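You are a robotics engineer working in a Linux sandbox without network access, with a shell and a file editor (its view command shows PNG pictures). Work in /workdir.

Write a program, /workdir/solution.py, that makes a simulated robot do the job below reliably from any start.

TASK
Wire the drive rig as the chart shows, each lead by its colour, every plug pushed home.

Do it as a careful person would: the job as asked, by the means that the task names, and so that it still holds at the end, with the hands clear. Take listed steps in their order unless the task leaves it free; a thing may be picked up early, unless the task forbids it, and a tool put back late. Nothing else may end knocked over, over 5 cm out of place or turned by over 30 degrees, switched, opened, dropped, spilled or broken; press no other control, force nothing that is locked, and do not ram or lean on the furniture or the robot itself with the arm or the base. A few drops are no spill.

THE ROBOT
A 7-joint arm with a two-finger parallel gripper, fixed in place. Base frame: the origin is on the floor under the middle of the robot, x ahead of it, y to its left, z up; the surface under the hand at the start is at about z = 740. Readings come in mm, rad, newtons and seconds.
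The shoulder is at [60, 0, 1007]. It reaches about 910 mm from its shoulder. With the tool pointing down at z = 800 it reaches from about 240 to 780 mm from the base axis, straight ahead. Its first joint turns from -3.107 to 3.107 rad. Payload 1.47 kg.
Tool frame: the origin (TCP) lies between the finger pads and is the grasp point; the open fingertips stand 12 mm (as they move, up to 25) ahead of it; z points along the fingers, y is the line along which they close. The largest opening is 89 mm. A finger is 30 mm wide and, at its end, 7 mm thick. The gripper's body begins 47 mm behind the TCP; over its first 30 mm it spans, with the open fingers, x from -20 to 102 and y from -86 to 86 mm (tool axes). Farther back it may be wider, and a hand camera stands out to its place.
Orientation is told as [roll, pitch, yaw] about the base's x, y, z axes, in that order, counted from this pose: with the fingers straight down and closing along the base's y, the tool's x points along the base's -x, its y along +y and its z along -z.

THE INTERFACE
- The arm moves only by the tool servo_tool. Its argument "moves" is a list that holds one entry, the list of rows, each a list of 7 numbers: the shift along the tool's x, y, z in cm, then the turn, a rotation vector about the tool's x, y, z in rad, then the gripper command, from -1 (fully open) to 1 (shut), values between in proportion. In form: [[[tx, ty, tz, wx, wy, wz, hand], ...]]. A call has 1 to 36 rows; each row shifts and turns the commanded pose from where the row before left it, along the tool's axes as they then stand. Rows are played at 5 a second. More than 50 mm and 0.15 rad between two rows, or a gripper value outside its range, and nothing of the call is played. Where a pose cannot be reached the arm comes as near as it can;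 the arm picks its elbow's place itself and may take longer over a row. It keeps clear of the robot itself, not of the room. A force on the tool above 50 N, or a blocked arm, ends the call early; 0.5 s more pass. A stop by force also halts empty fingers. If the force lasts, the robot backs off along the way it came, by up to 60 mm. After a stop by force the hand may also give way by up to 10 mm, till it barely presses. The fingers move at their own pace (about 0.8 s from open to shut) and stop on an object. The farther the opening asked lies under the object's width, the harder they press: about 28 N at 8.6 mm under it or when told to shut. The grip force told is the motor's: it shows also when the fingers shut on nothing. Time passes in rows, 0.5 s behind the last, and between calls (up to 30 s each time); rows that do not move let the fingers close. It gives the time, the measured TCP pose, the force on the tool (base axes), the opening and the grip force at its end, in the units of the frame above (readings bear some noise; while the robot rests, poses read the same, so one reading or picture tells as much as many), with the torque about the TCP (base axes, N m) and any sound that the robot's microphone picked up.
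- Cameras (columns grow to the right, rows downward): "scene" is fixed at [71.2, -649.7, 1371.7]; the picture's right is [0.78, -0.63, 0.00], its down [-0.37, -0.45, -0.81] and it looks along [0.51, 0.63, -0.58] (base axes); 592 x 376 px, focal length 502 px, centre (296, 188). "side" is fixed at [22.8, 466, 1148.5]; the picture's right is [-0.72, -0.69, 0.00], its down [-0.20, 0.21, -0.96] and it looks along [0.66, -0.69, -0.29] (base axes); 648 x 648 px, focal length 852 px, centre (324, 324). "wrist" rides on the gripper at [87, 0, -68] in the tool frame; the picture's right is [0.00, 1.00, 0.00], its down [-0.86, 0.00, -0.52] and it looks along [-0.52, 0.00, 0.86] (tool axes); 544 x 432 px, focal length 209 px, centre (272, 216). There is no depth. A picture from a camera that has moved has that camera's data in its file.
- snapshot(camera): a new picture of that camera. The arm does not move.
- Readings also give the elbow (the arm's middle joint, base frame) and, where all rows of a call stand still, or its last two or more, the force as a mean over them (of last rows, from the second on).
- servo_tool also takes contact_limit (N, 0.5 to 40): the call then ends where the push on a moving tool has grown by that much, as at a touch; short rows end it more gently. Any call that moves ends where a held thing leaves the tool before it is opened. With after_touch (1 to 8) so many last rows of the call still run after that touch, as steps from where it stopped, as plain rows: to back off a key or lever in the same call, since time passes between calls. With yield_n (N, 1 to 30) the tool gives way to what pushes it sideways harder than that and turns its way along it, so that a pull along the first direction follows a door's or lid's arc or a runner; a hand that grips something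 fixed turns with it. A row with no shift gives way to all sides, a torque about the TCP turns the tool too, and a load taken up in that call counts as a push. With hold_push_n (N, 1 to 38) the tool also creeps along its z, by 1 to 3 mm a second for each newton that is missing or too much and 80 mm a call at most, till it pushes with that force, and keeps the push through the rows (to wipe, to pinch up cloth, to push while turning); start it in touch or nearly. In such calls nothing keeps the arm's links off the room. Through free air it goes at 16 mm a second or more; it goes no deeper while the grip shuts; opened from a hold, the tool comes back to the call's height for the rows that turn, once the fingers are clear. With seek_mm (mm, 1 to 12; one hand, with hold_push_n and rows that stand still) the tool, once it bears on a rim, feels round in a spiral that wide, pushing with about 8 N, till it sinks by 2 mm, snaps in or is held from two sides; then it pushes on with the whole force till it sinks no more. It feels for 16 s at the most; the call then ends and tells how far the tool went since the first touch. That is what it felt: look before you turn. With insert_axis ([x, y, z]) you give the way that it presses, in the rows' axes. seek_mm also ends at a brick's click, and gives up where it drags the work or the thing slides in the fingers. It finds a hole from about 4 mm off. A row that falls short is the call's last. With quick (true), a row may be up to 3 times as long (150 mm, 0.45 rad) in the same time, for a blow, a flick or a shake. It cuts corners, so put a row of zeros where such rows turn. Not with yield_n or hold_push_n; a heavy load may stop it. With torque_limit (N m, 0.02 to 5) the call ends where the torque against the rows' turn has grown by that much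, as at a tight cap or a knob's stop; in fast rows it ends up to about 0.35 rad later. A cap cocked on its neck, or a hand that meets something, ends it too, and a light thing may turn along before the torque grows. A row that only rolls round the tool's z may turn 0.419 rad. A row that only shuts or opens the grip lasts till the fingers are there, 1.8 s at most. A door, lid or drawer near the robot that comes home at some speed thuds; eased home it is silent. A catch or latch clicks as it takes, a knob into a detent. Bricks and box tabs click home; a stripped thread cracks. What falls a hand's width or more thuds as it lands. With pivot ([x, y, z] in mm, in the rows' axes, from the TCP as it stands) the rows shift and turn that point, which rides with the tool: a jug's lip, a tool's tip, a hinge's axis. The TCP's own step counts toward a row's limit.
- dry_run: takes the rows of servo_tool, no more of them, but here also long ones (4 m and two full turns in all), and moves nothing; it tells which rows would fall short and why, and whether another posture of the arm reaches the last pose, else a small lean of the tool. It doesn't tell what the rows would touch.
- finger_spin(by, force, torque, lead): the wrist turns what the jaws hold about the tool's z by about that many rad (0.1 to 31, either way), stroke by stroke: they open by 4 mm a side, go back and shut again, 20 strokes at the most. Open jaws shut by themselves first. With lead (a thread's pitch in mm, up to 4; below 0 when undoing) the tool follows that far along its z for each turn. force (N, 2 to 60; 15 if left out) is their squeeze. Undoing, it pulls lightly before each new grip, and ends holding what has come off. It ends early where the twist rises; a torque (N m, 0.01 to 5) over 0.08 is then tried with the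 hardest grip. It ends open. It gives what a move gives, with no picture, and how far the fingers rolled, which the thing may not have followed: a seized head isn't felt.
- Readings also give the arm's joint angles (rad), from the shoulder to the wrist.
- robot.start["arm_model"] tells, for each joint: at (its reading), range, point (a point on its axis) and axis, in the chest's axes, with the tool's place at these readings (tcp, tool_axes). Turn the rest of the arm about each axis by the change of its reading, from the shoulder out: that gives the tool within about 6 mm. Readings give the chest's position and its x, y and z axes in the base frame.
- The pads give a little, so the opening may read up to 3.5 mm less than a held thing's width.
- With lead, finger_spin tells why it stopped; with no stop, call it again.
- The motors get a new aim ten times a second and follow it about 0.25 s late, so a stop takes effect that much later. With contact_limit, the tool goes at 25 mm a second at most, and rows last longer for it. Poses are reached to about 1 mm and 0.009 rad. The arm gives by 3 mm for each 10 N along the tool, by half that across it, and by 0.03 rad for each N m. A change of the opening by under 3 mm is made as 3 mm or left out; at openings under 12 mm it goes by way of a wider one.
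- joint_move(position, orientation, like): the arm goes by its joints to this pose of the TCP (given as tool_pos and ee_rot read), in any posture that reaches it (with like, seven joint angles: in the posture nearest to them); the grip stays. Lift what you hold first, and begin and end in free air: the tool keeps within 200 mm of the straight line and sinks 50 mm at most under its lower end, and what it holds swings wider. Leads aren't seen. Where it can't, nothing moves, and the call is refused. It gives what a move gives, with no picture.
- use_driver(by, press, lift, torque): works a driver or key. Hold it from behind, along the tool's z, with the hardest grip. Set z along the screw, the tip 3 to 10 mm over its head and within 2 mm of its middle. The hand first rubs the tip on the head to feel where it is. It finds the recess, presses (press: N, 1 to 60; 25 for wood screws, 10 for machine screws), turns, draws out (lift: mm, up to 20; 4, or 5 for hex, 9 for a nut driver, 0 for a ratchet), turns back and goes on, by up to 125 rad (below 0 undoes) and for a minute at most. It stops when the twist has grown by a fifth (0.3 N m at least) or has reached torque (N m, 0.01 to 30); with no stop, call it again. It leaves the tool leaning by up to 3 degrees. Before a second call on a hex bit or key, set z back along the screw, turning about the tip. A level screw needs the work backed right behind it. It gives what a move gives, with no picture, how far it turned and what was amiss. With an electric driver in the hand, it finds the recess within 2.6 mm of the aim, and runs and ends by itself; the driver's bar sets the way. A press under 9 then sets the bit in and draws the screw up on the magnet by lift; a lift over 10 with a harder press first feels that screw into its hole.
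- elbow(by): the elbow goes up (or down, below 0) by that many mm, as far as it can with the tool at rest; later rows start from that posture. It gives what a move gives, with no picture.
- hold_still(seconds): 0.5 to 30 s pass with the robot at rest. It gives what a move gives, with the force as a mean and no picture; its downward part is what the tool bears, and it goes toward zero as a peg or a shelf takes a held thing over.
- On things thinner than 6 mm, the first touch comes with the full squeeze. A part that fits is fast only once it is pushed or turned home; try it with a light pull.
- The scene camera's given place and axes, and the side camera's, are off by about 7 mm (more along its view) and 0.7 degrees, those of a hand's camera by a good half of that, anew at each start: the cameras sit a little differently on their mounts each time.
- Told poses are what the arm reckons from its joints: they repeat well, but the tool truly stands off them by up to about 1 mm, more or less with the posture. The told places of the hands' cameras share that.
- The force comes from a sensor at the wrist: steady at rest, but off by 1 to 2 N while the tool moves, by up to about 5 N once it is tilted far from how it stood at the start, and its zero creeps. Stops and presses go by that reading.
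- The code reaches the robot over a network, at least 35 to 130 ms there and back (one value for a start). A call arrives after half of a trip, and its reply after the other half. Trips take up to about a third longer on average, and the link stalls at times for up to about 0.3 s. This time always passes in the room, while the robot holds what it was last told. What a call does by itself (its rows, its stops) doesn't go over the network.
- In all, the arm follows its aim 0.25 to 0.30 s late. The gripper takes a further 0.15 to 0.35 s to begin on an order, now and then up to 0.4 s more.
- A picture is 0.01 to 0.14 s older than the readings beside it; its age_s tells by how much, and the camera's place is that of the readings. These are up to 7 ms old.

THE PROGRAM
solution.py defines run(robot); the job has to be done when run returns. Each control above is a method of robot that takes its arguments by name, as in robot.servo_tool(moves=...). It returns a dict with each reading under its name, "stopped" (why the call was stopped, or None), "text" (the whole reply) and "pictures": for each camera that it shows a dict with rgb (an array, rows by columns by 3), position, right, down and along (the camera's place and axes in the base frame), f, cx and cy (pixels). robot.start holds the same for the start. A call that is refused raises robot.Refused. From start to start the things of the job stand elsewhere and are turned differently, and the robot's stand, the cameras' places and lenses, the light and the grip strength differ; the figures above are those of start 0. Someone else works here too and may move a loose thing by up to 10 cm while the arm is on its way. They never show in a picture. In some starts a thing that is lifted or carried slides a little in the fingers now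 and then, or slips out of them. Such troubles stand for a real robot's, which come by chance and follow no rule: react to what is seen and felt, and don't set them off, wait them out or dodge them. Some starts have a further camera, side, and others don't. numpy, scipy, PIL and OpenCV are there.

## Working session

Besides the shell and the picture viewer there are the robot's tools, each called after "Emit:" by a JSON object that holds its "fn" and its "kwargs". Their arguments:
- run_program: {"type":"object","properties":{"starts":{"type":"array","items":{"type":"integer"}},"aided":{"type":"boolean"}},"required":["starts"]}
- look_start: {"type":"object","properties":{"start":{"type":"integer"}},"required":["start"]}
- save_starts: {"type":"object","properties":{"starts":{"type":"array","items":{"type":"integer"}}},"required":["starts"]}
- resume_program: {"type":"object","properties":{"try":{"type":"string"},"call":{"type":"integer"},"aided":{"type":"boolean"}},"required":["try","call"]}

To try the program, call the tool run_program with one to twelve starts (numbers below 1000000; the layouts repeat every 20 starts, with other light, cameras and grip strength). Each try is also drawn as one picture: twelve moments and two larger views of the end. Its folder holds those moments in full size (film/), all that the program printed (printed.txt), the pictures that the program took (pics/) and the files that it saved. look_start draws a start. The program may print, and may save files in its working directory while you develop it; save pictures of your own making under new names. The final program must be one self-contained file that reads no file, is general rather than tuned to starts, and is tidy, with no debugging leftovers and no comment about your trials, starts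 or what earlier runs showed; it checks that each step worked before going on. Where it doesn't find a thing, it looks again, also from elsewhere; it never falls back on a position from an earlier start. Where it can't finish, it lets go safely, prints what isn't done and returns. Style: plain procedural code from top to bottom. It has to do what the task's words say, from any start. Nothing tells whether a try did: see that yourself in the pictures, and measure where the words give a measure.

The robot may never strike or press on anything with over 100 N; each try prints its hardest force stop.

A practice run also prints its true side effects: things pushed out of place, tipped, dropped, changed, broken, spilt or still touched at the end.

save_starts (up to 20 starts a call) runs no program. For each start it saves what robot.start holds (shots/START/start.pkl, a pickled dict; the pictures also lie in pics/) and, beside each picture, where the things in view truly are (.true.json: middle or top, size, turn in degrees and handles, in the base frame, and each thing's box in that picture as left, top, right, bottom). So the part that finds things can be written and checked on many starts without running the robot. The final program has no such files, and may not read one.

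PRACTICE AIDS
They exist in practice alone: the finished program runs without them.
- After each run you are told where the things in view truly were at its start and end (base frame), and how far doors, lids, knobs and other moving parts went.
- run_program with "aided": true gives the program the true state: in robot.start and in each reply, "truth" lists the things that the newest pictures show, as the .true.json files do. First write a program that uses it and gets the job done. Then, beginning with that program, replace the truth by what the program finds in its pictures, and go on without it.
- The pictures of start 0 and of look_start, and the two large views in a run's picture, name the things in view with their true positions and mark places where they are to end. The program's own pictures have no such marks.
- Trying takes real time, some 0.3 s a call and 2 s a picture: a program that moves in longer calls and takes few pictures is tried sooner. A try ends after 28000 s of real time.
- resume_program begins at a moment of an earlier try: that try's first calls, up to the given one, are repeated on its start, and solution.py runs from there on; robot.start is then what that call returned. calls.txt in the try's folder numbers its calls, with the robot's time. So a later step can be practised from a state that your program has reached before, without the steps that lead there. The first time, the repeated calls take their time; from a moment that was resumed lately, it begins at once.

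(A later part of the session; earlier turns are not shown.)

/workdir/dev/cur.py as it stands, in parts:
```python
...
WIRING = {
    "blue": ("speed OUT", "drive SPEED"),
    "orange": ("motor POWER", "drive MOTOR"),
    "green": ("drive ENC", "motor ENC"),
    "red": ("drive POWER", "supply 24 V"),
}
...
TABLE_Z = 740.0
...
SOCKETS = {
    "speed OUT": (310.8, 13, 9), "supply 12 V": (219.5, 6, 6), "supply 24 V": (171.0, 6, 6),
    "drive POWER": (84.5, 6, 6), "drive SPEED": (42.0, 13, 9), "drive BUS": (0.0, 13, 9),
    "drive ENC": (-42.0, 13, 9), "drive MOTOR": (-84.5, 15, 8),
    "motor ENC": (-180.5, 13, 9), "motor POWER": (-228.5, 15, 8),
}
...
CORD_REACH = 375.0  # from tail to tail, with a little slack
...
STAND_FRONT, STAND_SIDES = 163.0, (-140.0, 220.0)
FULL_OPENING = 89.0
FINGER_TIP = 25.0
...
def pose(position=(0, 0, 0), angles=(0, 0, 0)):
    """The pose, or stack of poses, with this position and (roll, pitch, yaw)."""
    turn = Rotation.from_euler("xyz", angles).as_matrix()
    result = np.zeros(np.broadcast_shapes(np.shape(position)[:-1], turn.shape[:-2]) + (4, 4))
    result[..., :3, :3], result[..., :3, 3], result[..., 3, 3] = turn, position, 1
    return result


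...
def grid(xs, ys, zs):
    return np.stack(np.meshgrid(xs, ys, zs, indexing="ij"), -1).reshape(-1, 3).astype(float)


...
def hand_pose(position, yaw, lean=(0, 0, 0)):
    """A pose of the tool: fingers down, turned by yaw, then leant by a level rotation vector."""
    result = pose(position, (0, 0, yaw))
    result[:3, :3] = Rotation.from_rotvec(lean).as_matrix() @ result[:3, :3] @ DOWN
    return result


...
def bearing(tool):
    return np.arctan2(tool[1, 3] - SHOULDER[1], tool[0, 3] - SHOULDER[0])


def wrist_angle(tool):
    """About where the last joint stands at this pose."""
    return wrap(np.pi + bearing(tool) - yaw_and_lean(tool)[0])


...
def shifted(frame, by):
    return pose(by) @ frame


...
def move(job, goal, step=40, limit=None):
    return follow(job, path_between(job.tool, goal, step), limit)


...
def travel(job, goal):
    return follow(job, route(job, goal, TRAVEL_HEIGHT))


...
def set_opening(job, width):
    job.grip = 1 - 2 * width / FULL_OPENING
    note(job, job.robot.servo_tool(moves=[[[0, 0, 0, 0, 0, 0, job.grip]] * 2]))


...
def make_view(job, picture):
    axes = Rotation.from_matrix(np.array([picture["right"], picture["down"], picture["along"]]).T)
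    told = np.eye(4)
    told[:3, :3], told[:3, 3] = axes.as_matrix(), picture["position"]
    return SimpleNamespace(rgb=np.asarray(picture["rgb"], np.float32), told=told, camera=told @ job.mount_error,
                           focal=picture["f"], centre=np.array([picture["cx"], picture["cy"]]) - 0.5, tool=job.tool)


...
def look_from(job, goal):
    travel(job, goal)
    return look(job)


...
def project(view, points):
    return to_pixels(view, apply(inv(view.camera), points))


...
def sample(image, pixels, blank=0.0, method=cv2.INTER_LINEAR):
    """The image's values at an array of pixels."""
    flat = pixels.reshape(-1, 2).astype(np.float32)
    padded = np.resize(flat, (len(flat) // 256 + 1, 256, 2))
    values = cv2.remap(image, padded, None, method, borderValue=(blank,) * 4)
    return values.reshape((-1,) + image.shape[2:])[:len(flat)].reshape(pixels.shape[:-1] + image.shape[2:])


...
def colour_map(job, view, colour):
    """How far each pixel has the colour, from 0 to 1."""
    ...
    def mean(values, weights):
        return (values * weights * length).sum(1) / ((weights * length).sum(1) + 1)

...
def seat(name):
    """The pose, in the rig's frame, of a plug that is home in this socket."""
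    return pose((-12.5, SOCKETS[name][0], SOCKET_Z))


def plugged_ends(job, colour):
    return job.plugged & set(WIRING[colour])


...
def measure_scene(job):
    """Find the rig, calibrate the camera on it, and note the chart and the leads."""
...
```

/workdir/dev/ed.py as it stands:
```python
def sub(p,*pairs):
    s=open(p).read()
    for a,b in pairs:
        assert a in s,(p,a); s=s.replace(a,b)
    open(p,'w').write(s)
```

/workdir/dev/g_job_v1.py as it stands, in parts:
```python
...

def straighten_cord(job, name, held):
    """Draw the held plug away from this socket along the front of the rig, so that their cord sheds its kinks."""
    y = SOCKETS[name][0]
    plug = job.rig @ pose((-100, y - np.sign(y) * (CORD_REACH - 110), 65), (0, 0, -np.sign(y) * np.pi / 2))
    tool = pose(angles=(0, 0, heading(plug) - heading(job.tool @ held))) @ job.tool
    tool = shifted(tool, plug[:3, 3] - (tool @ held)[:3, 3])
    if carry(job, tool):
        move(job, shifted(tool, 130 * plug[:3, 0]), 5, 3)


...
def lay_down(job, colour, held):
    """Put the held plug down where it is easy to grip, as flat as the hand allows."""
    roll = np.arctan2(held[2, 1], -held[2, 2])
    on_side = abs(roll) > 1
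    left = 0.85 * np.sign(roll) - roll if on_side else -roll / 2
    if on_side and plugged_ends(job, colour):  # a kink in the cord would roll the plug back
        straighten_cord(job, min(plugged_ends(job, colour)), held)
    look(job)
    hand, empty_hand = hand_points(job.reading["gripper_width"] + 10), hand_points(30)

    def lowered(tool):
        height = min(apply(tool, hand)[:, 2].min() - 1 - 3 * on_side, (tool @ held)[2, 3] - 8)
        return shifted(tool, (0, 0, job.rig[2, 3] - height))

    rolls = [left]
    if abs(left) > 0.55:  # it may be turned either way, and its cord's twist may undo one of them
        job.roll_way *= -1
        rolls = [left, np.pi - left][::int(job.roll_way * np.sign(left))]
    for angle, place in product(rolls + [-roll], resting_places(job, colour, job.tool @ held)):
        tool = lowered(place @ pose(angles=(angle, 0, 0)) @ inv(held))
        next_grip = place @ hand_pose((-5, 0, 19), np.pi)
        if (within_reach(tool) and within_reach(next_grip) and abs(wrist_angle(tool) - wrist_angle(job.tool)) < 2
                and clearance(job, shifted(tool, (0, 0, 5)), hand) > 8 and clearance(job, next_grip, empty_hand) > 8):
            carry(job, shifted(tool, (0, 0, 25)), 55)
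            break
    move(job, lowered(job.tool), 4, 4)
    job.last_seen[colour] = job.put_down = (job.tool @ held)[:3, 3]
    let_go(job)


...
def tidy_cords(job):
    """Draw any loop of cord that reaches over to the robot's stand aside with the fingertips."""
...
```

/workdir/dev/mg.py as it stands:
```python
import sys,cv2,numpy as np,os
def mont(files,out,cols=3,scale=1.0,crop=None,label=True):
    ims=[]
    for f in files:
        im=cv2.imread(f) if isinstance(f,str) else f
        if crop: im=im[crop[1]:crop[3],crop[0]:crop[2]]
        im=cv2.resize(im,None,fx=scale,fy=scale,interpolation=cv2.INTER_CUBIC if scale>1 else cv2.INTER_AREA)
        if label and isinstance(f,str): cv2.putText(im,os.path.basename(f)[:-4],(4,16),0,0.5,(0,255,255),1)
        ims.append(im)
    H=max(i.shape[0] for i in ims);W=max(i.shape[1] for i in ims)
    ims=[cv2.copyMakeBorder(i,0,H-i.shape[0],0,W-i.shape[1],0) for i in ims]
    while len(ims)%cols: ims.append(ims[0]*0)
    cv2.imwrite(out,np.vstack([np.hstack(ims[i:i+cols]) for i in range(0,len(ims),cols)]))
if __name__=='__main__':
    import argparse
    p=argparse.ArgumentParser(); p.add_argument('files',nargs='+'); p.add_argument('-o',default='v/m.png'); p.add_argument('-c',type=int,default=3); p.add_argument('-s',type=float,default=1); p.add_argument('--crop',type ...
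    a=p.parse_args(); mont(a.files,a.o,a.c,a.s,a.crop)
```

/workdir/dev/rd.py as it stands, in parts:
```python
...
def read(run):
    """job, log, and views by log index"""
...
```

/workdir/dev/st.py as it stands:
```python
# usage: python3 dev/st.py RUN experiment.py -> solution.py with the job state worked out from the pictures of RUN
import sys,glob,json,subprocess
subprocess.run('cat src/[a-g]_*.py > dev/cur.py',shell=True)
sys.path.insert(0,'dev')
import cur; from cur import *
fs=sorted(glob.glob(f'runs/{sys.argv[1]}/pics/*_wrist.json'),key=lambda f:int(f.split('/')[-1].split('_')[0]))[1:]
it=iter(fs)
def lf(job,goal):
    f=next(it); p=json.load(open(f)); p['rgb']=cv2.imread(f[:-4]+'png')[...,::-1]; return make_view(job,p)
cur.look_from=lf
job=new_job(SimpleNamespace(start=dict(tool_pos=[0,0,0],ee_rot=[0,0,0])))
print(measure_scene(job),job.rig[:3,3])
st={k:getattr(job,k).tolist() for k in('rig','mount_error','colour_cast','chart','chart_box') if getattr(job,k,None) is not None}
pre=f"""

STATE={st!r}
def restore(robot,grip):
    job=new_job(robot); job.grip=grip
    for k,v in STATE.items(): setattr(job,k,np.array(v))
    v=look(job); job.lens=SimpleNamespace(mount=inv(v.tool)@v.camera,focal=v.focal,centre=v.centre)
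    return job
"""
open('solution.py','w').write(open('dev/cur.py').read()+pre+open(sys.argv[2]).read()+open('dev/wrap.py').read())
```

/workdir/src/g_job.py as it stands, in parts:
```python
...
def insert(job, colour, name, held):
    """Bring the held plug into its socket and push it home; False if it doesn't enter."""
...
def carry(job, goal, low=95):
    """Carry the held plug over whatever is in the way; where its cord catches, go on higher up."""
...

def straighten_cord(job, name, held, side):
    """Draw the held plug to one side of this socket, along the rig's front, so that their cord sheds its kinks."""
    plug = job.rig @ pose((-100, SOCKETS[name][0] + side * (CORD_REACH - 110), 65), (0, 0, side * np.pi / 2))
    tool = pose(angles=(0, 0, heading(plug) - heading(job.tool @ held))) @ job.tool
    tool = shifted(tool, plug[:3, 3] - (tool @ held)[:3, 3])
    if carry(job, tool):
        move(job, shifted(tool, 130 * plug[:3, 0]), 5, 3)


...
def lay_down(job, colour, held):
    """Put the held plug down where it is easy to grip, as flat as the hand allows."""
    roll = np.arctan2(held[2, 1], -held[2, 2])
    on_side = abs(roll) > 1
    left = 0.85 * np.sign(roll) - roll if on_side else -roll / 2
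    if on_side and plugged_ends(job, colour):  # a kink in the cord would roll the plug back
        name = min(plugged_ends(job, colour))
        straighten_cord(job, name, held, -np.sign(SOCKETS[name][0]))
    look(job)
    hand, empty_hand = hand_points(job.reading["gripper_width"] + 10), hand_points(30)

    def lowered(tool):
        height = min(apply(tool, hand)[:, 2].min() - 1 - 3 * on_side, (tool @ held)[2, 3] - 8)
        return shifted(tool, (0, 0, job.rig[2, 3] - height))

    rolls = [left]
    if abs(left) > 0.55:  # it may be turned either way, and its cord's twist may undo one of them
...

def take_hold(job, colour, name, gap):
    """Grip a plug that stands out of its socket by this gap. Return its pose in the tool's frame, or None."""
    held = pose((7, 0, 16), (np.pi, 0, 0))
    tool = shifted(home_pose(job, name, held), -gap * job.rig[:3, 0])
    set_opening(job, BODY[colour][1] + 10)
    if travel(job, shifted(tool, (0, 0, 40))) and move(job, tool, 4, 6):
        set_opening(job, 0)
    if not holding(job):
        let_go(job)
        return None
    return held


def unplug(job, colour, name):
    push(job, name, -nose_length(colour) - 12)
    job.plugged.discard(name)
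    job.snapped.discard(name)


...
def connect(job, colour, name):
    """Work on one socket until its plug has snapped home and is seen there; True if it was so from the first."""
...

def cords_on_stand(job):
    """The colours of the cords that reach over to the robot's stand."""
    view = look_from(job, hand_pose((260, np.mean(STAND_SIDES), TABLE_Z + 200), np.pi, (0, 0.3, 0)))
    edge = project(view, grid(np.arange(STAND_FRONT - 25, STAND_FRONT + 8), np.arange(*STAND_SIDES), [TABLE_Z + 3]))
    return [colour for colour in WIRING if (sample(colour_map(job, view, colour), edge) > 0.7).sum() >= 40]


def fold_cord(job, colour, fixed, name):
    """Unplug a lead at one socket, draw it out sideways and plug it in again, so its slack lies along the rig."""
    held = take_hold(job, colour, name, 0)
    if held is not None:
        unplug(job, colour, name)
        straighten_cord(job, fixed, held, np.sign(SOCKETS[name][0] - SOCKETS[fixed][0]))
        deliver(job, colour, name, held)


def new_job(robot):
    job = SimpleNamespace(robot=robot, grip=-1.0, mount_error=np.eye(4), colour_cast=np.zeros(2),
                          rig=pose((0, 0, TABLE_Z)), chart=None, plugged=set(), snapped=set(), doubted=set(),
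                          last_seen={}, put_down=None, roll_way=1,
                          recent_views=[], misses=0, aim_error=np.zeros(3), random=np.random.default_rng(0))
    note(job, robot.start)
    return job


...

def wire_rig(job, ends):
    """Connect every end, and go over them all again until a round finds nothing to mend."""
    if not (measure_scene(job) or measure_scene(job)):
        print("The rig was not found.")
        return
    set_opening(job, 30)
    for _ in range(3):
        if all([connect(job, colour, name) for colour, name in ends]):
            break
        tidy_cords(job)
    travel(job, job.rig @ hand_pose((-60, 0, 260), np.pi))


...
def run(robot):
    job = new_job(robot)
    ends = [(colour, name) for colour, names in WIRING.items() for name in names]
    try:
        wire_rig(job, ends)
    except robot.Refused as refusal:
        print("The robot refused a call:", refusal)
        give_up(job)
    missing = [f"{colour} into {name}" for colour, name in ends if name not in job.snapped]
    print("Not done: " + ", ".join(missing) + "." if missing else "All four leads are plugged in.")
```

View /workdir/v/m.png

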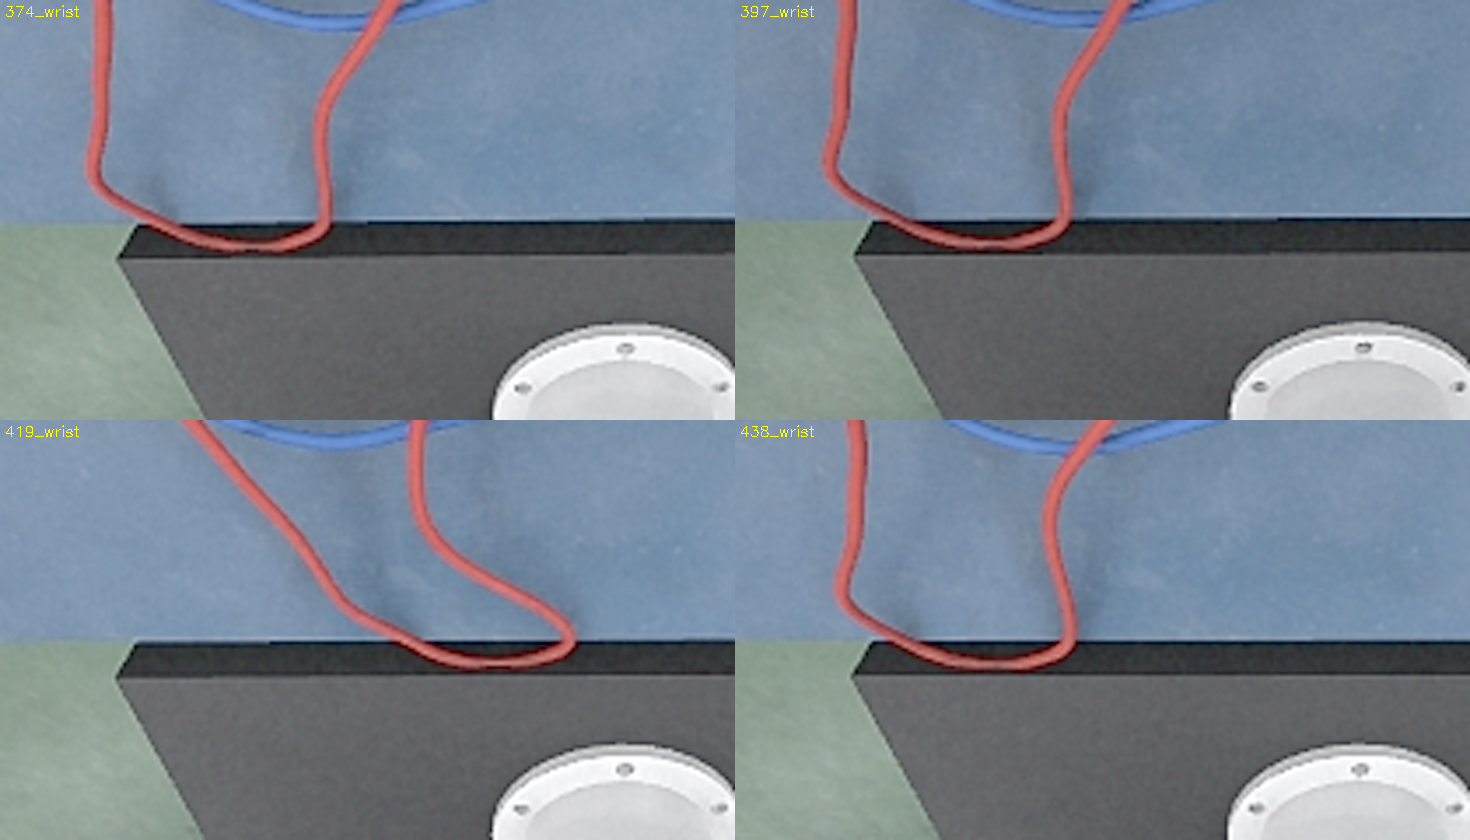

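```bash
cd /workdir && python3 - <<'E'
import sys; sys.path.insert(0,'dev')
from ed import sub
sub('src/g_job.py',('''def straighten_cord(job, name, held, side):
    """Draw the held plug to one side of this socket, along the rig's front, so that their cord sheds its kinks."""
    plug = job.rig @ pose((-100, SOCKETS[name][0] + side * (CORD_REACH - 110), 65), (0, 0, side * np.pi / 2))
''','''def straighten_cord(job, name, held):
    """Draw the held plug away from this socket along the front of the rig, so that their cord sheds its kinks."""
    y = SOCKETS[name][0]
    plug = job.rig @ pose((-100, y - np.sign(y) * (CORD_REACH - 110), 65), (0, 0, -np.sign(y) * np.pi / 2))
'''),('''        name = min(plugged_ends(job, colour))
        straighten_cord(job, name, held, -np.sign(SOCKETS[name][0]))
''','''        straighten_cord(job, min(plugged_ends(job, colour)), held)
'''),
('''def take_hold(job, colour, name, gap):
    """Grip a plug that stands out of its socket by this gap. Return its pose in the tool's frame, or None."""
    held = pose((7, 0, 16), (np.pi, 0, 0))
''','''def take_hold(job, colour, name, gap, yaw=0):
    """Grip a plug that stands out of its socket by this gap. Return its pose in the tool's frame, or None."""
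    held = pose(angles=(0, 0, yaw)) @ pose((7, 0, 16), (np.pi, 0, 0))
'''))
s=open('src/g_job.py').read()
a=s.index('def fold_cord('); b=s.index('def new_job(')
s=s[:a]+'''def curl_cord(job, colour):
    """Unplug one end of a lead, turn it round as far as the wrist goes and lay it down; the turn curls the cord up."""
    name = max(WIRING[colour], key=lambda end: abs(bearing(job.rig @ seat(end))))
    held = take_hold(job, colour, name, 0, np.pi)
    if held is not None:
        unplug(job, colour, name)
        above = shifted(job.tool, -45 * job.rig[:3, 0] + [0, 0, 80])
        carry(job, hand_pose(above[:3, 3], bearing(above) - np.copysign(0.4, wrist_angle(job.tool))))
        lay_down(job, colour, held)


'''+s[b:]
open('src/g_job.py','w').write(s)
E
cat > dev/x4.py <<'E'


def run(robot):
    global _CAP; _CAP=robot.start['clock']+700
    job=restore(robot,1-2*25/FULL_OPENING)
    job.plugged={n for v in WIRING.values() for n in v}; job.snapped=set(job.plugged)
    for k in range(2):
        cs=cords_on_stand(job); print(cs,job.reading['clock'])
        for c in cs:
            curl_cord(job,c); print(len(job.snapped),job.doubted,job.reading['clock'])
            for n in WIRING[c]: connect(job,c,n)
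            print(len(job.snapped),job.doubted,job.reading['clock'])
    print(cords_on_stand(job))
E
python3 dev/st.py 026_start122 dev/x4.py
```

```text
True [360.76919535 -25.47677572 740.40393745]
```

Emit:
{"fn": "resume_program", "kwargs": {"try": "026_start122", "call": 325, "aided": true}}

```text
start 122: the program ran to its end; ended at 1007 s after 49 calls; force stops 0; side effects: none; picture: runs/029_start122/film.png
truly, at the start (base frame, mm): blue rig lead middle [315.0, 202.0, 743.0]; blue plug middle [282.0, 81.0, 747.0], turned 176.0 degrees; blue plug middle [330.0, 78.0, 747.0], turned 176.0 degrees; red rig lead middle [514.0, 158.0, 743.0]; red plug middle [460.0, 47.0, 747.0], turned 165.0 degrees; red plug middle [507.0, 35.0, 747.0], turned 165.0 degrees; green rig lead middle [557.0, -226.0, 743.0]; green plug middle [470.0, -136.0, 747.0], turned 33.0 degrees; green plug middle [510.0, -110.0, 747.0], turned 33.0 degrees; orange rig lead middle [247.0, -162.0, 743.0]; orange plug middle [242.0, -37.0, 747.0], turned -9.0 degrees; orange plug middle [290.0, -44.0, 747.0], turned -9.0 degrees; wiring chart middle [711.0, -103.0, 873.0], turned -88.0 degrees
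truly, at the end (base frame, mm): blue rig lead middle [291.0, 168.0, 765.0]; blue plug middle [348.0, 18.0, 782.0], turned -92.0 degrees; blue plug middle [348.0, 285.0, 782.0], turned -89.0 degrees; red rig lead middle [309.0, 119.0, 756.0]; red plug middle [346.0, 59.0, 782.0], turned -89.0 degrees; red plug middle [346.0, 146.0, 781.0], turned -89.0 degrees; green rig lead middle [253.0, -178.0, 776.0]; green plug middle [349.0, -67.0, 782.0], turned -90.0 degrees; green plug middle [348.0, -206.0, 782.0], turned -90.0 degrees; orange rig lead middle [271.0, -211.0, 763.0]; orange plug middle [348.0, -109.0, 782.0], turned -90.0 degrees; orange plug middle [348.0, -254.0, 782.0], turned -90.0 degrees
['red'] 892.0
7 set() 926.9
8 set() 1003.6
[] 1005.4
[]
cpu 12 calls 50 pics 12
```

```bash
cd /workdir && python3 dev/mg.py $(ls runs/029_start122/pics/*wrist.png | tail -12) -c 4 -s 0.65; python3 dev/br.py 029_start122 2>&1 | tail -20; tail -22 runs/023_start42/calls.txt | tr '\n' ';'; cat runs/023_start42/calls.txt | wc -l
```

```text
== 029_start122 rig [361. -25.]
 <pop> laid[-85 174  59] gap1.3
[33] t940 red (1 fits) at [-104  187   12] rpy [51 12 70] m1.6 g4/25 g4/25 pick w15.2 held1.4 seek <snap> supply 24 V:in gap1.5
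end 1006.6
590 1520.2 s snapshot;591 1521.9 s servo_tool;592 1522.0 s snapshot;593 1523.6 s servo_tool;594 1523.7 s snapshot;595 1525.6 s servo_tool;596 1529.4 s servo_tool;597 1532.3 s servo_tool;598 1537.8 s servo_tool;599 1539.8 s servo_tool;600 1541.4 s servo_tool;601 1545.0 s servo_tool;602 1545.1 s snapshot;603 1546.8 s servo_tool;604 1550.6 s servo_tool;605 1553.4 s servo_tool;606 1559.3 s servo_tool;607 1561.3 s servo_tool;608 1562.7 s servo_tool;609 1566.3 s servo_tool;610 1566.4 s snapshot;611 1567.8 s servo_tool;611
```

View /workdir/v/m.png

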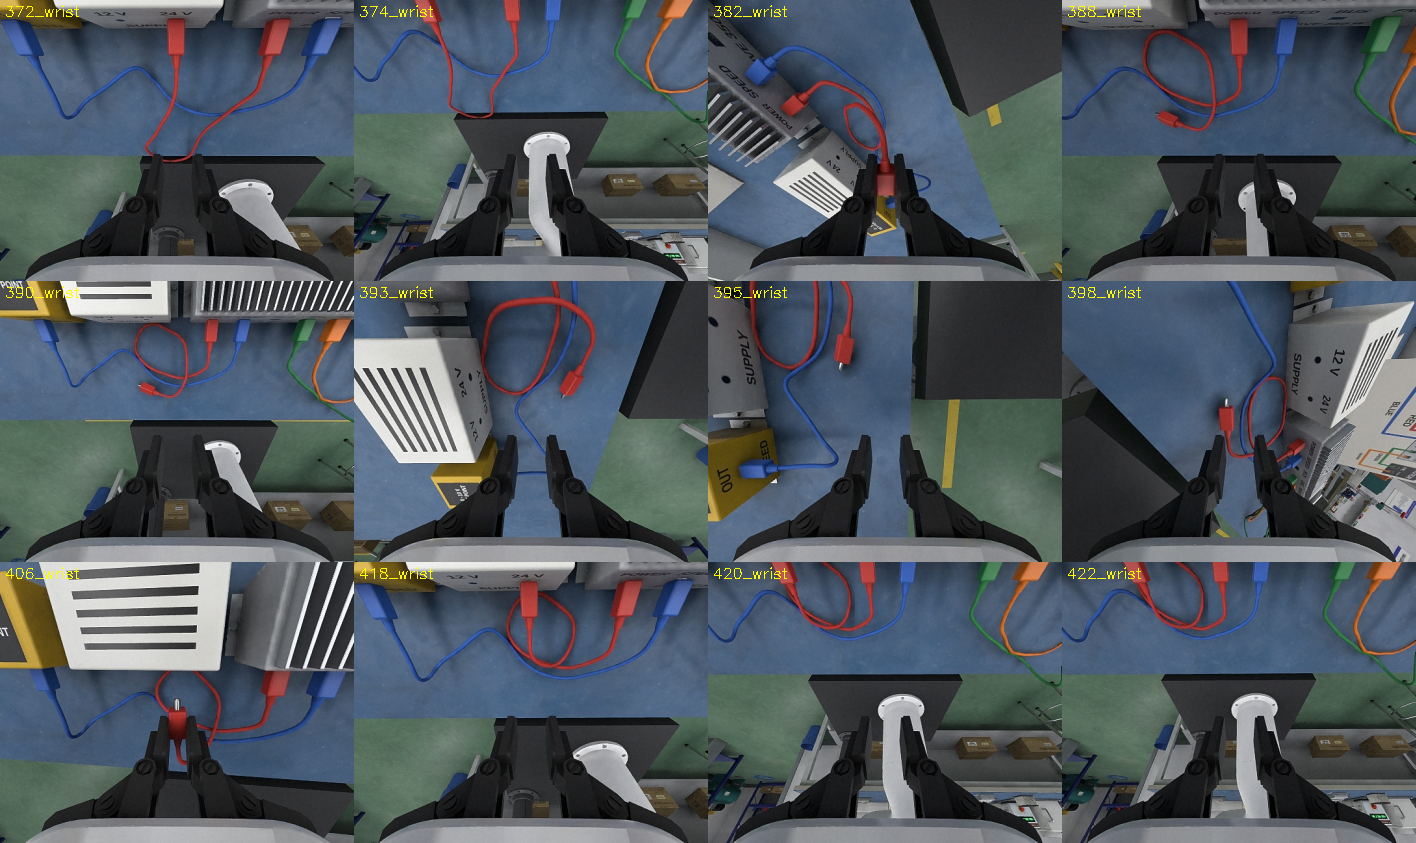

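```bash
cd /workdir && cat > dev/t16.py <<'E'
import sys,glob,json
sys.path.insert(0,'dev')
import cur; from cur import *
from multiprocessing import Pool
def one(run):
    fs=sorted(glob.glob(f'runs/{run}/pics/*_wrist.json'),key=lambda f:int(f.split('/')[-1].split('_')[0]))[1:]
    it=iter(fs)
    def load(job,f):
        p=json.load(open(f)); p['rgb']=cv2.imread(f[:-4]+'png')[...,::-1]; return make_view(job,p)
    cur.look_from=lambda job,goal: load(job,next(it))
    job=new_job(SimpleNamespace(start=dict(tool_pos=[0,0,0],ee_rot=[0,0,0])))
    measure_scene(job); out=f'{run} {job.rig[:2,3].round()}'
    if job.rig[0,3]>420: return out
    for f in fs:
        p=json.load(open(f))
        if norm(np.array(p['position'])-[363,40,979])<6:
            v=load(job,f); P=grid(np.arange(100,260),np.arange(-140,220),[743]); px=project(v,P)
            out+='\n   '+f.split('/')[-1][:3]
            for c in WIRING:
                m=sample(colour_map(job,v,c),px)>0.7
                if m.sum()>5: out+=f' {c} x{np.sort(P[m,0])[5]:.0f} n{(m&(P[:,0]>=138)&(P[:,0]<171)).sum()}'
            # stand's edges
            l=sample(v.rgb.mean(-1),project(v,grid(np.arange(120,200),np.arange(0,60,5),[740]))).reshape(80,-1).mean(1); d=np.diff(l)
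            out+=f' | edges {120+np.argmin(d)} {120+np.argmax(d)}'
    return out
runs=[r.split('/')[1] for r in sorted(glob.glob('runs/02[456]_*')) if int(r.split('start')[1])%20 in (2,9,11,13,6,7,12,14,16)]+['023_start42']
with Pool(4) as p:
    for o in p.imap(one,runs): print(o)
E
python3 dev/t16.py; python3 dev/st.py 022_start42 dev/x4.py
```

```text
024_start46 [ 410. -126.]
   396 | edges 160 190
024_start47 [ 411. -225.]
   402 blue x243 n0 | edges 121 158
   435 blue x244 n0 | edges 120 169
024_start53 [ 359. -126.]
   387 blue x233 n0 | edges 160 178
   416 blue x234 n0 | edges 161 179
024_start56 [ 410. -124.]
   393 | edges 121 125
024_start62 [360. -25.]
   401 green x250 n0 red x230 n0 | edges 162 179
024_start69 [359. -25.]
   365 blue x251 n0 green x125 n278 | edges 160 178
   373 blue x251 n0 green x160 n76 | edges 159 179
   382 blue x251 n0 green x178 n0 | edges 161 179
025_start102 [359. -26.]
   461 green x251 n0 red x226 n0 | edges 161 179
025_start106 [ 410. -125.]
   348 | edges 161 178
025_start107 [ 409. -225.]
   370 blue x237 n0 | edges 120 158
025_start109 [359. -25.]
   345 blue x250 n0 green x259 n0 | edges 160 178
025_start111 [ 360. -176.]
   467 blue x247 n0 | edges 161 179
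026_start112 [ 410. -126.]
   347 | edges 120 125
026_start113 [ 361. -124.]
   377 blue x232 n0 | edges 163 181
026_start114 [ 409. -176.]
   370 blue x245 n0 | edges 159 126
026_start116 [ 410. -125.]
   389 | edges 122 129
026_start122 [361. -25.]
   371 blue x182 n0 green x255 n0 red x167 n167 | edges 162 180
   380 blue x256 n0 green x255 n0 red x151 n617 | edges 162 180
   388 blue x182 n0 green x255 n0 red x114 n517 | edges 162 180
   397 green x254 n0 red x116 n495 | edges 162 180
   543 blue x258 n0 green x255 n0 red x153 n604 | edges 161 180
   551 blue x256 n0 green x256 n0 red x155 n560 | edges 162 180
   559 blue x257 n0 green x256 n0 red x112 n490 | edges 161 180
   568 green x255 n0 red x112 n481 | edges 162 180
   706 blue x257 n0 green x256 n0 red x158 n555 | edges 161 179
   714 blue x257 n0 green x256 n0 red x156 n544 | edges 161 180
   722 blue x257 n0 green x256 n0 red x165 n245 | edges 161 179
   731 blue x257 n0 green x256 n0 red x119 n507 | edges 161 180
026_start131 [ 359. -175.]
   358 blue x245 n0 | edges 120 179
True [359.21772764 -24.50051908 740.28641908]
```

Emit:
{"fn": "resume_program", "kwargs": {"try": "022_start42", "call": 592, "aided": true}}

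```text
start 42: the program ran to its end; ended at 2027 s after 188 calls; force stops 0; side effects: none; picture: runs/030_start42/film.png
truly, at the start (base frame, mm): blue rig lead middle [315.0, 202.0, 743.0]; blue plug middle [282.0, 81.0, 747.0], turned 176.0 degrees; blue plug middle [330.0, 78.0, 747.0], turned 176.0 degrees; red rig lead middle [514.0, 158.0, 743.0]; red plug middle [460.0, 47.0, 747.0], turned 165.0 degrees; red plug middle [507.0, 35.0, 747.0], turned 165.0 degrees; green rig lead middle [557.0, -226.0, 743.0]; green plug middle [470.0, -136.0, 747.0], turned 33.0 degrees; green plug middle [510.0, -110.0, 747.0], turned 33.0 degrees; orange rig lead middle [247.0, -162.0, 743.0]; orange plug middle [242.0, -37.0, 747.0], turned -9.0 degrees; orange plug middle [290.0, -44.0, 747.0], turned -9.0 degrees; wiring chart middle [711.0, -103.0, 873.0], turned -88.0 degrees
truly, at the end (base frame, mm): blue rig lead middle [292.0, 178.0, 763.0]; blue plug middle [348.0, 18.0, 782.0], turned 86.0 degrees; blue plug middle [348.0, 285.0, 782.0], turned -89.0 degrees; red rig lead middle [260.0, 160.0, 763.0]; red plug middle [346.0, 60.0, 782.0], turned -92.0 degrees; red plug middle [347.0, 146.0, 782.0], turned -90.0 degrees; green rig lead middle [309.0, -202.0, 784.0]; green plug middle [348.0, -206.0, 782.0], turned -90.0 degrees; green plug middle [294.0, -218.0, 773.0], turned 134.0 degrees; orange rig lead middle [270.0, -210.0, 761.0]; orange plug middle [348.0, -109.0, 782.0], turned -89.0 degrees; orange plug middle [348.0, -253.0, 782.0], turned -91.0 degrees
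['green'] 1523.7
7 set() 1558.6
8 {'motor POWER', 'drive ENC', 'speed OUT', 'drive POWER', 'drive MOTOR', 'supply 24 V', 'drive SPEED'} 2023.6
[] 2026.2
[]
cpu 109 calls 189 pics 40
```

```bash
cd /workdir && python3 dev/br.py 030_start42 2>&1 | tail -20; python3 dev/mg.py $(ls runs/030_start42/pics/*wrist.png | tail -39 | awk 'NR<=10 || NR%3==0') -c 5 -s 0.55
```

```text
== 030_start42 rig [359. -25.]
 <pop> laid[ -89 -184   58] JM gap1.5
[35] t1576 green (1 fits) at [ -67 -184   13] rpy [  70  -13 -106] m1.3 g13/42 g14/51 pick w15.2 <pop> laid[-138  347   56]
[74] t1671 green (1 fits) at [-91 332  11] rpy [19 15 14] m1.4 g2/26 g2/26 MISS[90]
[100] t1704 green (1 fits) at [-89 347  10] rpy [ 64   2 -24] m1.5 g14/52 g14/52 pick w41.2 !![116]9: the held thing left the tool; the commande CARRYFAIL[118] CARRYFAIL[121] laid[-114  234   52]
[135] t1764 green (1 fits) at [-120  101    9] rpy [-93   4 -55] m1.5 g15/24 g14/24 pick w13.9 CARRYFAIL[160] laid[-84 347  41] JM
[177] t1846 green (1 fits) at [-95 346  18] rpy [-58  33 142] m1.0 g14/26 g14/26 MISS[190]
[200] t1884 green (1 fits) at [-94 346  18] rpy [-57  33 143] m1.0 g21/26 g21/26 MISS[213]
[223] t1919 green (1 fits) at [-105  325    8] rpy [   2   -5 -124] m1.2 g7/26 g4/25 pick w15.2 held1.0 seek motor ENC:in JM gap3.5 <snap> PRESS gap-0.2
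end 2027.3
```

View /workdir/v/m.png

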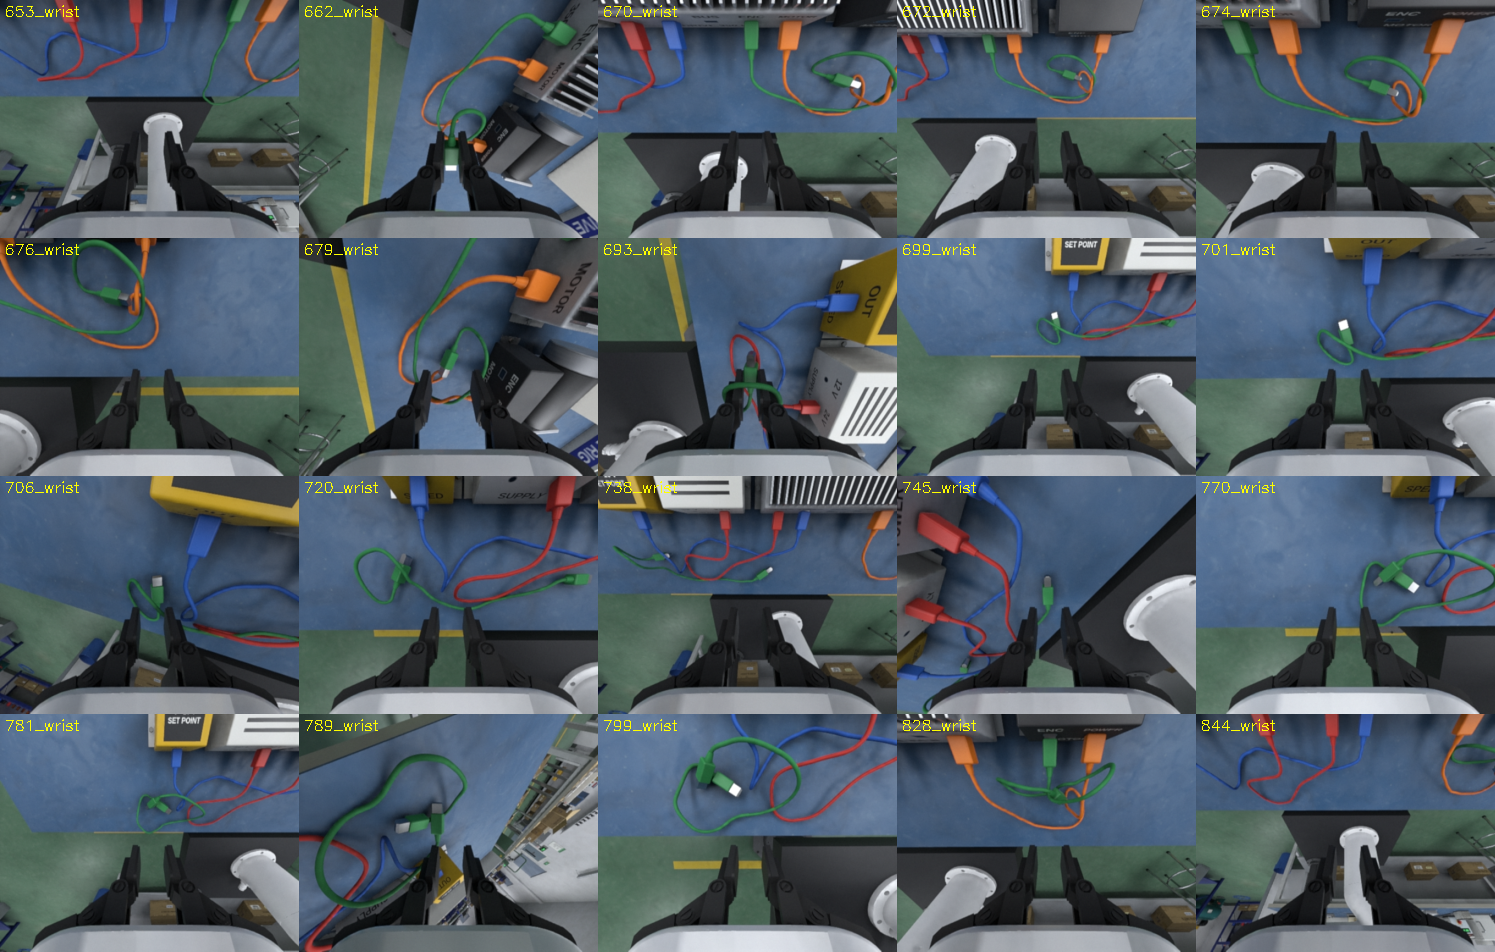

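```bash
cd /workdir && python3 - <<'E'
import sys; sys.path.insert(0,'dev')
from ed import sub
s=open('src/g_job.py').read()
a=s.index('def cords_on_stand('); b=s.index('def curl_cord(')
s=s[:a]+'''def cords_on_stand(job):
    """The colours of the cords that reach over to the robot's stand, each with the y at which it does."""
    view = look_from(job, hand_pose((260, np.mean(STAND_SIDES), TABLE_Z + 200), np.pi, (0, 0.3, 0)))
    edge = grid(np.arange(STAND_FRONT - 25, STAND_FRONT + 10), np.arange(*STAND_SIDES), [TABLE_Z + 3])
    found = {colour: edge[sample(colour_map(job, view, colour), project(view, edge)) > 0.7, 1] for colour in WIRING}
    return {colour: np.median(ys) for colour, ys in found.items() if len(ys) >= 40}


def sweep_cord(job, y):
    """Draw a loop of cord aside with the fingertips, past the corner of the stand."""
    inside = hand_pose((STAND_FRONT + 60, y, TABLE_Z + FINGER_TIP + 3), np.pi / 2, (0, 0.25, 0))
    set_opening(job, 0)
    if travel(job, shifted(inside, (0, 0, 50))):
        move(job, inside, 5, 3)
        move(job, shifted(job.tool, (20, np.copysign(125, y - np.mean(STAND_SIDES)), 0)), 4, 2)
        move(job, shifted(job.tool, (0, 0, 60)), 10)
    set_opening(job, 30)


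'''+s[b:]
open('src/g_job.py','w').write(s)
sub('src/g_job.py',('''    """Connect every end, and go over them all again until a round finds nothing to mend."""
    if not (measure_scene(job) or measure_scene(job)):
        print("The rig was not found.")
        return
    set_opening(job, 30)
    for _ in range(3):
        if all([connect(job, colour, name) for colour, name in ends]):
            break
        tidy_cords(job)
''','''    """Connect every end, and go over them all again until a round finds nothing to mend or tidy."""
    set_opening(job, 30)
    for rounds_left in range(6, 0, -1):
        sound = all([connect(job, colour, name) for colour, name in ends])
        job.astray = cords_on_stand(job)
        if job.astray and rounds_left > 2 and len(job.snapped) == len(ends):
            for colour, y in job.astray.items():
                if colour == "red":  # its loop is too narrow to sweep without pulling at a plug
                    curl_cord(job, colour)
                else:
                    sweep_cord(job, y)
        elif sound:
            break
'''),('''        wire_rig(job, ends)
''','''        if measure_scene(job) or measure_scene(job):
            wire_rig(job, ends)
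        else:
            print("The rig was not found.")
'''),('''if name not in job.snapped]
''','''if name not in job.snapped - job.doubted]
    missing += [f"the {colour} cord off the robot's stand" for colour in job.astray]
'''),('''                          last_seen={}, put_down=None, roll_way=1,
                          recent_views=[], misses=0, aim_error=np.zeros(3), random=np.random.default_rng(0))''','''                          astray={}, last_seen={}, put_down=None, roll_way=1, recent_views=[], misses=0,
                          aim_error=np.zeros(3), random=np.random.default_rng(0))'''))
E
cat > dev/x4.py <<'E'


def run(robot):
    global _CAP; _CAP=robot.start['clock']+700
    job=restore(robot,1-2*25/FULL_OPENING)
    job.plugged={n for v in WIRING.values() for n in v}; job.snapped=set(job.plugged)
    wire_rig(job,[(colour, name) for colour, names in WIRING.items() for name in names])
    print(len(job.snapped),job.doubted,job.astray)
E
python3 dev/st.py 022_start42 dev/x4.py; sed -n '/^def take_hold/,$p' src/g_job.py
```

```text
True [359.21772764 -24.50051908 740.28641908]
def take_hold(job, colour, name, gap, yaw=0):
    """Grip a plug that stands out of its socket by this gap. Return its pose in the tool's frame, or None."""
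    held = pose(angles=(0, 0, yaw)) @ pose((7, 0, 16), (np.pi, 0, 0))
    tool = shifted(home_pose(job, name, held), -gap * job.rig[:3, 0])
    set_opening(job, BODY[colour][1] + 10)
    if travel(job, shifted(tool, (0, 0, 40))) and move(job, tool, 4, 6):
        set_opening(job, 0)
    if not holding(job):
        let_go(job)
        return None
    return held


def unplug(job, colour, name):
    push(job, name, -nose_length(colour) - 12)
    job.plugged.discard(name)
    job.snapped.discard(name)


def press_in(job, colour, name, gap):
    """Push home a plug that stands out of its socket by this gap; if it never snaps, plug it in anew."""
    held = take_hold(job, colour, name, gap)
    if held is None:
        return
    push_home(job, name, home_pose(job, name, held))
    job.doubted.discard(name)
    if name in job.snapped or not holding(job):
        return let_go(job)
    unplug(job, colour, name)
    deliver(job, colour, name, held)


def connect(job, colour, name):
    """Work on one socket until its plug has snapped home and is seen there; True if it was so from the first."""
    job.misses, job.put_down, pressed = 0, None, False
    for attempt in range(12):
        ease_posture(job)
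        gap = gap_to_panel(job, colour, name) if name in job.plugged else None
        if gap is None:
            job.plugged.discard(name)
            job.snapped.discard(name)
            pressed = False
            fetch(job, colour, name, attempt)
        elif name in job.snapped - job.doubted and gap < (3.5 if pressed else 2.5):
            return attempt == 0
        else:
            if pressed:  # and that didn't help
                job.snapped.discard(name)
            pressed = True
            press_in(job, colour, name, gap)
    job.snapped.discard(name)
    return False


def cords_on_stand(job):
    """The colours of the cords that reach over to the robot's stand, each with the y at which it does."""
    view = look_from(job, hand_pose((260, np.mean(STAND_SIDES), TABLE_Z + 200), np.pi, (0, 0.3, 0)))
    edge = grid(np.arange(STAND_FRONT - 25, STAND_FRONT + 10), np.arange(*STAND_SIDES), [TABLE_Z + 3])
    found = {colour: edge[sample(colour_map(job, view, colour), project(view, edge)) > 0.7, 1] for colour in WIRING}
    return {colour: np.median(ys) for colour, ys in found.items() if len(ys) >= 40}


def sweep_cord(job, y):
    """Draw a loop of cord aside with the fingertips, past the corner of the stand."""
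    inside = hand_pose((STAND_FRONT + 60, y, TABLE_Z + FINGER_TIP + 3), np.pi / 2, (0, 0.25, 0))
    set_opening(job, 0)
    if travel(job, shifted(inside, (0, 0, 50))):
        move(job, inside, 5, 3)
        move(job, shifted(job.tool, (20, np.copysign(125, y - np.mean(STAND_SIDES)), 0)), 4, 2)
        move(job, shifted(job.tool, (0, 0, 60)), 10)
    set_opening(job, 30)


def curl_cord(job, colour):
    """Unplug one end of a lead, turn it round as far as the wrist goes and lay it down; the turn curls the cord up."""
    name = max(WIRING[colour], key=lambda end: abs(bearing(job.rig @ seat(end))))
    held = take_hold(job, colour, name, 0, np.pi)
    if held is not None:
        unplug(job, colour, name)
        above = shifted(job.tool, -45 * job.rig[:3, 0] + [0, 0, 80])
        carry(job, hand_pose(above[:3, 3], bearing(above) - np.copysign(0.4, wrist_angle(job.tool))))
        lay_down(job, colour, held)


def new_job(robot):
    job = SimpleNamespace(robot=robot, grip=-1.0, mount_error=np.eye(4), colour_cast=np.zeros(2),
                          rig=pose((0, 0, TABLE_Z)), chart=None, plugged=set(), snapped=set(), doubted=set(),
                          astray={}, last_seen={}, put_down=None, roll_way=1, recent_views=[], misses=0,
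                          aim_error=np.zeros(3), random=np.random.default_rng(0))
    note(job, robot.start)
    return job


def measure_scene(job):
    """Find the rig, calibrate the camera on it, and note the chart and the leads."""
    if not find_rig(job):
        return False
    views = survey(job)
    calibrate(job, views)
    job.rig, match = fit_sockets(job, views[:4])
    job.lens = SimpleNamespace(mount=inv(views[0].tool) @ views[0].camera, focal=views[0].focal, centre=views[0].centre)
    measure_colour_cast(job, views, apply(job.rig, grid(range(-150, 220, 10), range(-300, 400, 10), [0])))
    find_chart(job, views[4:])
    for colour in WIRING:
        spots = [spot for view in views for spot in spot_plugs(job, [view], colour)]
        if spots:
            job.last_seen[colour] = np.median(spots, 0)
    return match > 0.25


def wire_rig(job, ends):
    """Connect every end, and go over them all again until a round finds nothing to mend or tidy."""
    set_opening(job, 30)
    for rounds_left in range(6, 0, -1):
        sound = all([connect(job, colour, name) for colour, name in ends])
        job.astray = cords_on_stand(job)
        if job.astray and rounds_left > 2 and len(job.snapped) == len(ends):
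            for colour, y in job.astray.items():
                if colour == "red":  # its loop is too narrow to sweep without pulling at a plug
                    curl_cord(job, colour)
                else:
                    sweep_cord(job, y)
        elif sound:
            break
    travel(job, job.rig @ hand_pose((-60, 0, 260), np.pi))


def give_up(job):
    """Set down whatever is held and lift the hand clear."""
    if holding(job):
        move(job, shifted(job.tool, (0, 0, TABLE_Z + FINGER_TIP - job.tool[2, 3])), 5, 4)
        let_go(job)
    move(job, shifted(job.tool, (0, 0, 80)), 10, 10)


def run(robot):
    job = new_job(robot)
    ends = [(colour, name) for colour, names in WIRING.items() for name in names]
    try:
        if measure_scene(job) or measure_scene(job):
            wire_rig(job, ends)
        else:
            print("The rig was not found.")
    except robot.Refused as refusal:
        print("The robot refused a call:", refusal)
        give_up(job)
    missing = [f"{colour} into {name}" for colour, name in ends if name not in job.snapped - job.doubted]
    missing += [f"the {colour} cord off the robot's stand" for colour in job.astray]
    print("Not done: " + ", ".join(missing) + "." if missing else "All four leads are plugged in.")
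```

Emit:
{"fn": "resume_program", "kwargs": {"try": "022_start42", "call": 592, "aided": true}}

```text
start 42: the program ran to its end; ended at 1718 s after 119 calls; force stops 0; side effects: none; picture: runs/031_start42/film.png
truly, at the start (base frame, mm): blue rig lead middle [315.0, 202.0, 743.0]; blue plug middle [282.0, 81.0, 747.0], turned 176.0 degrees; blue plug middle [330.0, 78.0, 747.0], turned 176.0 degrees; red rig lead middle [514.0, 158.0, 743.0]; red plug middle [460.0, 47.0, 747.0], turned 165.0 degrees; red plug middle [507.0, 35.0, 747.0], turned 165.0 degrees; green rig lead middle [557.0, -226.0, 743.0]; green plug middle [470.0, -136.0, 747.0], turned 33.0 degrees; green plug middle [510.0, -110.0, 747.0], turned 33.0 degrees; orange rig lead middle [247.0, -162.0, 743.0]; orange plug middle [242.0, -37.0, 747.0], turned -9.0 degrees; orange plug middle [290.0, -44.0, 747.0], turned -9.0 degrees; wiring chart middle [711.0, -103.0, 873.0], turned -88.0 degrees
truly, at the end (base frame, mm): blue rig lead middle [293.0, 173.0, 763.0]; blue plug middle [348.0, 17.0, 782.0], turned 90.0 degrees; blue plug middle [348.0, 285.0, 782.0], turned -89.0 degrees; red rig lead middle [267.0, 166.0, 772.0]; red plug middle [346.0, 60.0, 782.0], turned -92.0 degrees; red plug middle [347.0, 146.0, 782.0], turned -90.0 degrees; green rig lead middle [232.0, -148.0, 763.0]; green plug middle [347.0, -207.0, 783.0], turned 94.0 degrees; green plug middle [348.0, -67.0, 782.0], turned 91.0 degrees; orange rig lead middle [272.0, -213.0, 763.0]; orange plug middle [348.0, -109.0, 782.0], turned -89.0 degrees; orange plug middle [348.0, -254.0, 783.0], turned -90.0 degrees; wiring chart middle [711.0, -103.0, 873.0], turned -88.0 degrees
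8 set() {'green': np.float64(-135.0)}
cpu 9 calls 120 pics 46
```

```bash
cd /workdir && python3 dev/br.py 031_start42 | tail; python3 dev/st.py 026_start122 dev/x4.py
```

```text
== 031_start42 rig [359. -25.]
 JM gap-0.2 gap1.0 gap-0.4 gap0.8 gap-0.5 gap-0.1 gap1.0 gap-0.0 gap0.1 gap1.5 gap-0.9 gap1.0 gap1.7 gap1.5 gap0.6 gap1.1 gap-0.3 gap1.2 gap-0.6 gap0.9 gap1.4 gap1.7 gap1.1 gap-0.1 gap0.3 gap1.4 gap-0.4 gap1.2 gap-0.7 gap1.7 gap0.9 gap0.3 gap-0.2 gap1.3 gap-0.6 gap1.1 gap-0.5 gap2.2 gap0.9 gap-0.2
end 1717.6
True [360.76919535 -25.47677572 740.40393745]
```

Emit:
{"fn": "resume_program", "kwargs": {"try": "026_start122", "call": 650, "aided": true}}

```text
start 122: the program ran to its end; ended at 1633 s after 99 calls; force stops 0; side effects: none; picture: runs/032_start122/film.png
truly, at the start (base frame, mm): blue rig lead middle [315.0, 202.0, 743.0]; blue plug middle [282.0, 81.0, 747.0], turned 176.0 degrees; blue plug middle [330.0, 78.0, 747.0], turned 176.0 degrees; red rig lead middle [514.0, 158.0, 743.0]; red plug middle [460.0, 47.0, 747.0], turned 165.0 degrees; red plug middle [507.0, 35.0, 747.0], turned 165.0 degrees; green rig lead middle [557.0, -226.0, 743.0]; green plug middle [470.0, -136.0, 747.0], turned 33.0 degrees; green plug middle [510.0, -110.0, 747.0], turned 33.0 degrees; orange rig lead middle [247.0, -162.0, 743.0]; orange plug middle [242.0, -37.0, 747.0], turned -9.0 degrees; orange plug middle [290.0, -44.0, 747.0], turned -9.0 degrees; wiring chart middle [711.0, -103.0, 873.0], turned -88.0 degrees
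truly, at the end (base frame, mm): blue rig lead middle [291.0, 168.0, 763.0]; blue plug middle [348.0, 17.0, 781.0], turned -90.0 degrees; blue plug middle [348.0, 285.0, 782.0], turned -90.0 degrees; red rig lead middle [308.0, 129.0, 760.0]; red plug middle [346.0, 59.0, 782.0], turned -89.0 degrees; red plug middle [346.0, 146.0, 783.0], turned -90.0 degrees; green rig lead middle [253.0, -180.0, 777.0]; green plug middle [348.0, -67.0, 782.0], turned -89.0 degrees; green plug middle [348.0, -206.0, 782.0], turned -90.0 degrees; orange rig lead middle [271.0, -212.0, 763.0]; orange plug middle [348.0, -109.0, 782.0], turned -89.0 degrees; orange plug middle [348.0, -254.0, 782.0], turned -90.0 degrees; wiring chart middle [711.0, -103.0, 873.0], turned -88.0 degrees
8 set() {}
cpu 17 calls 100 pics 34
```

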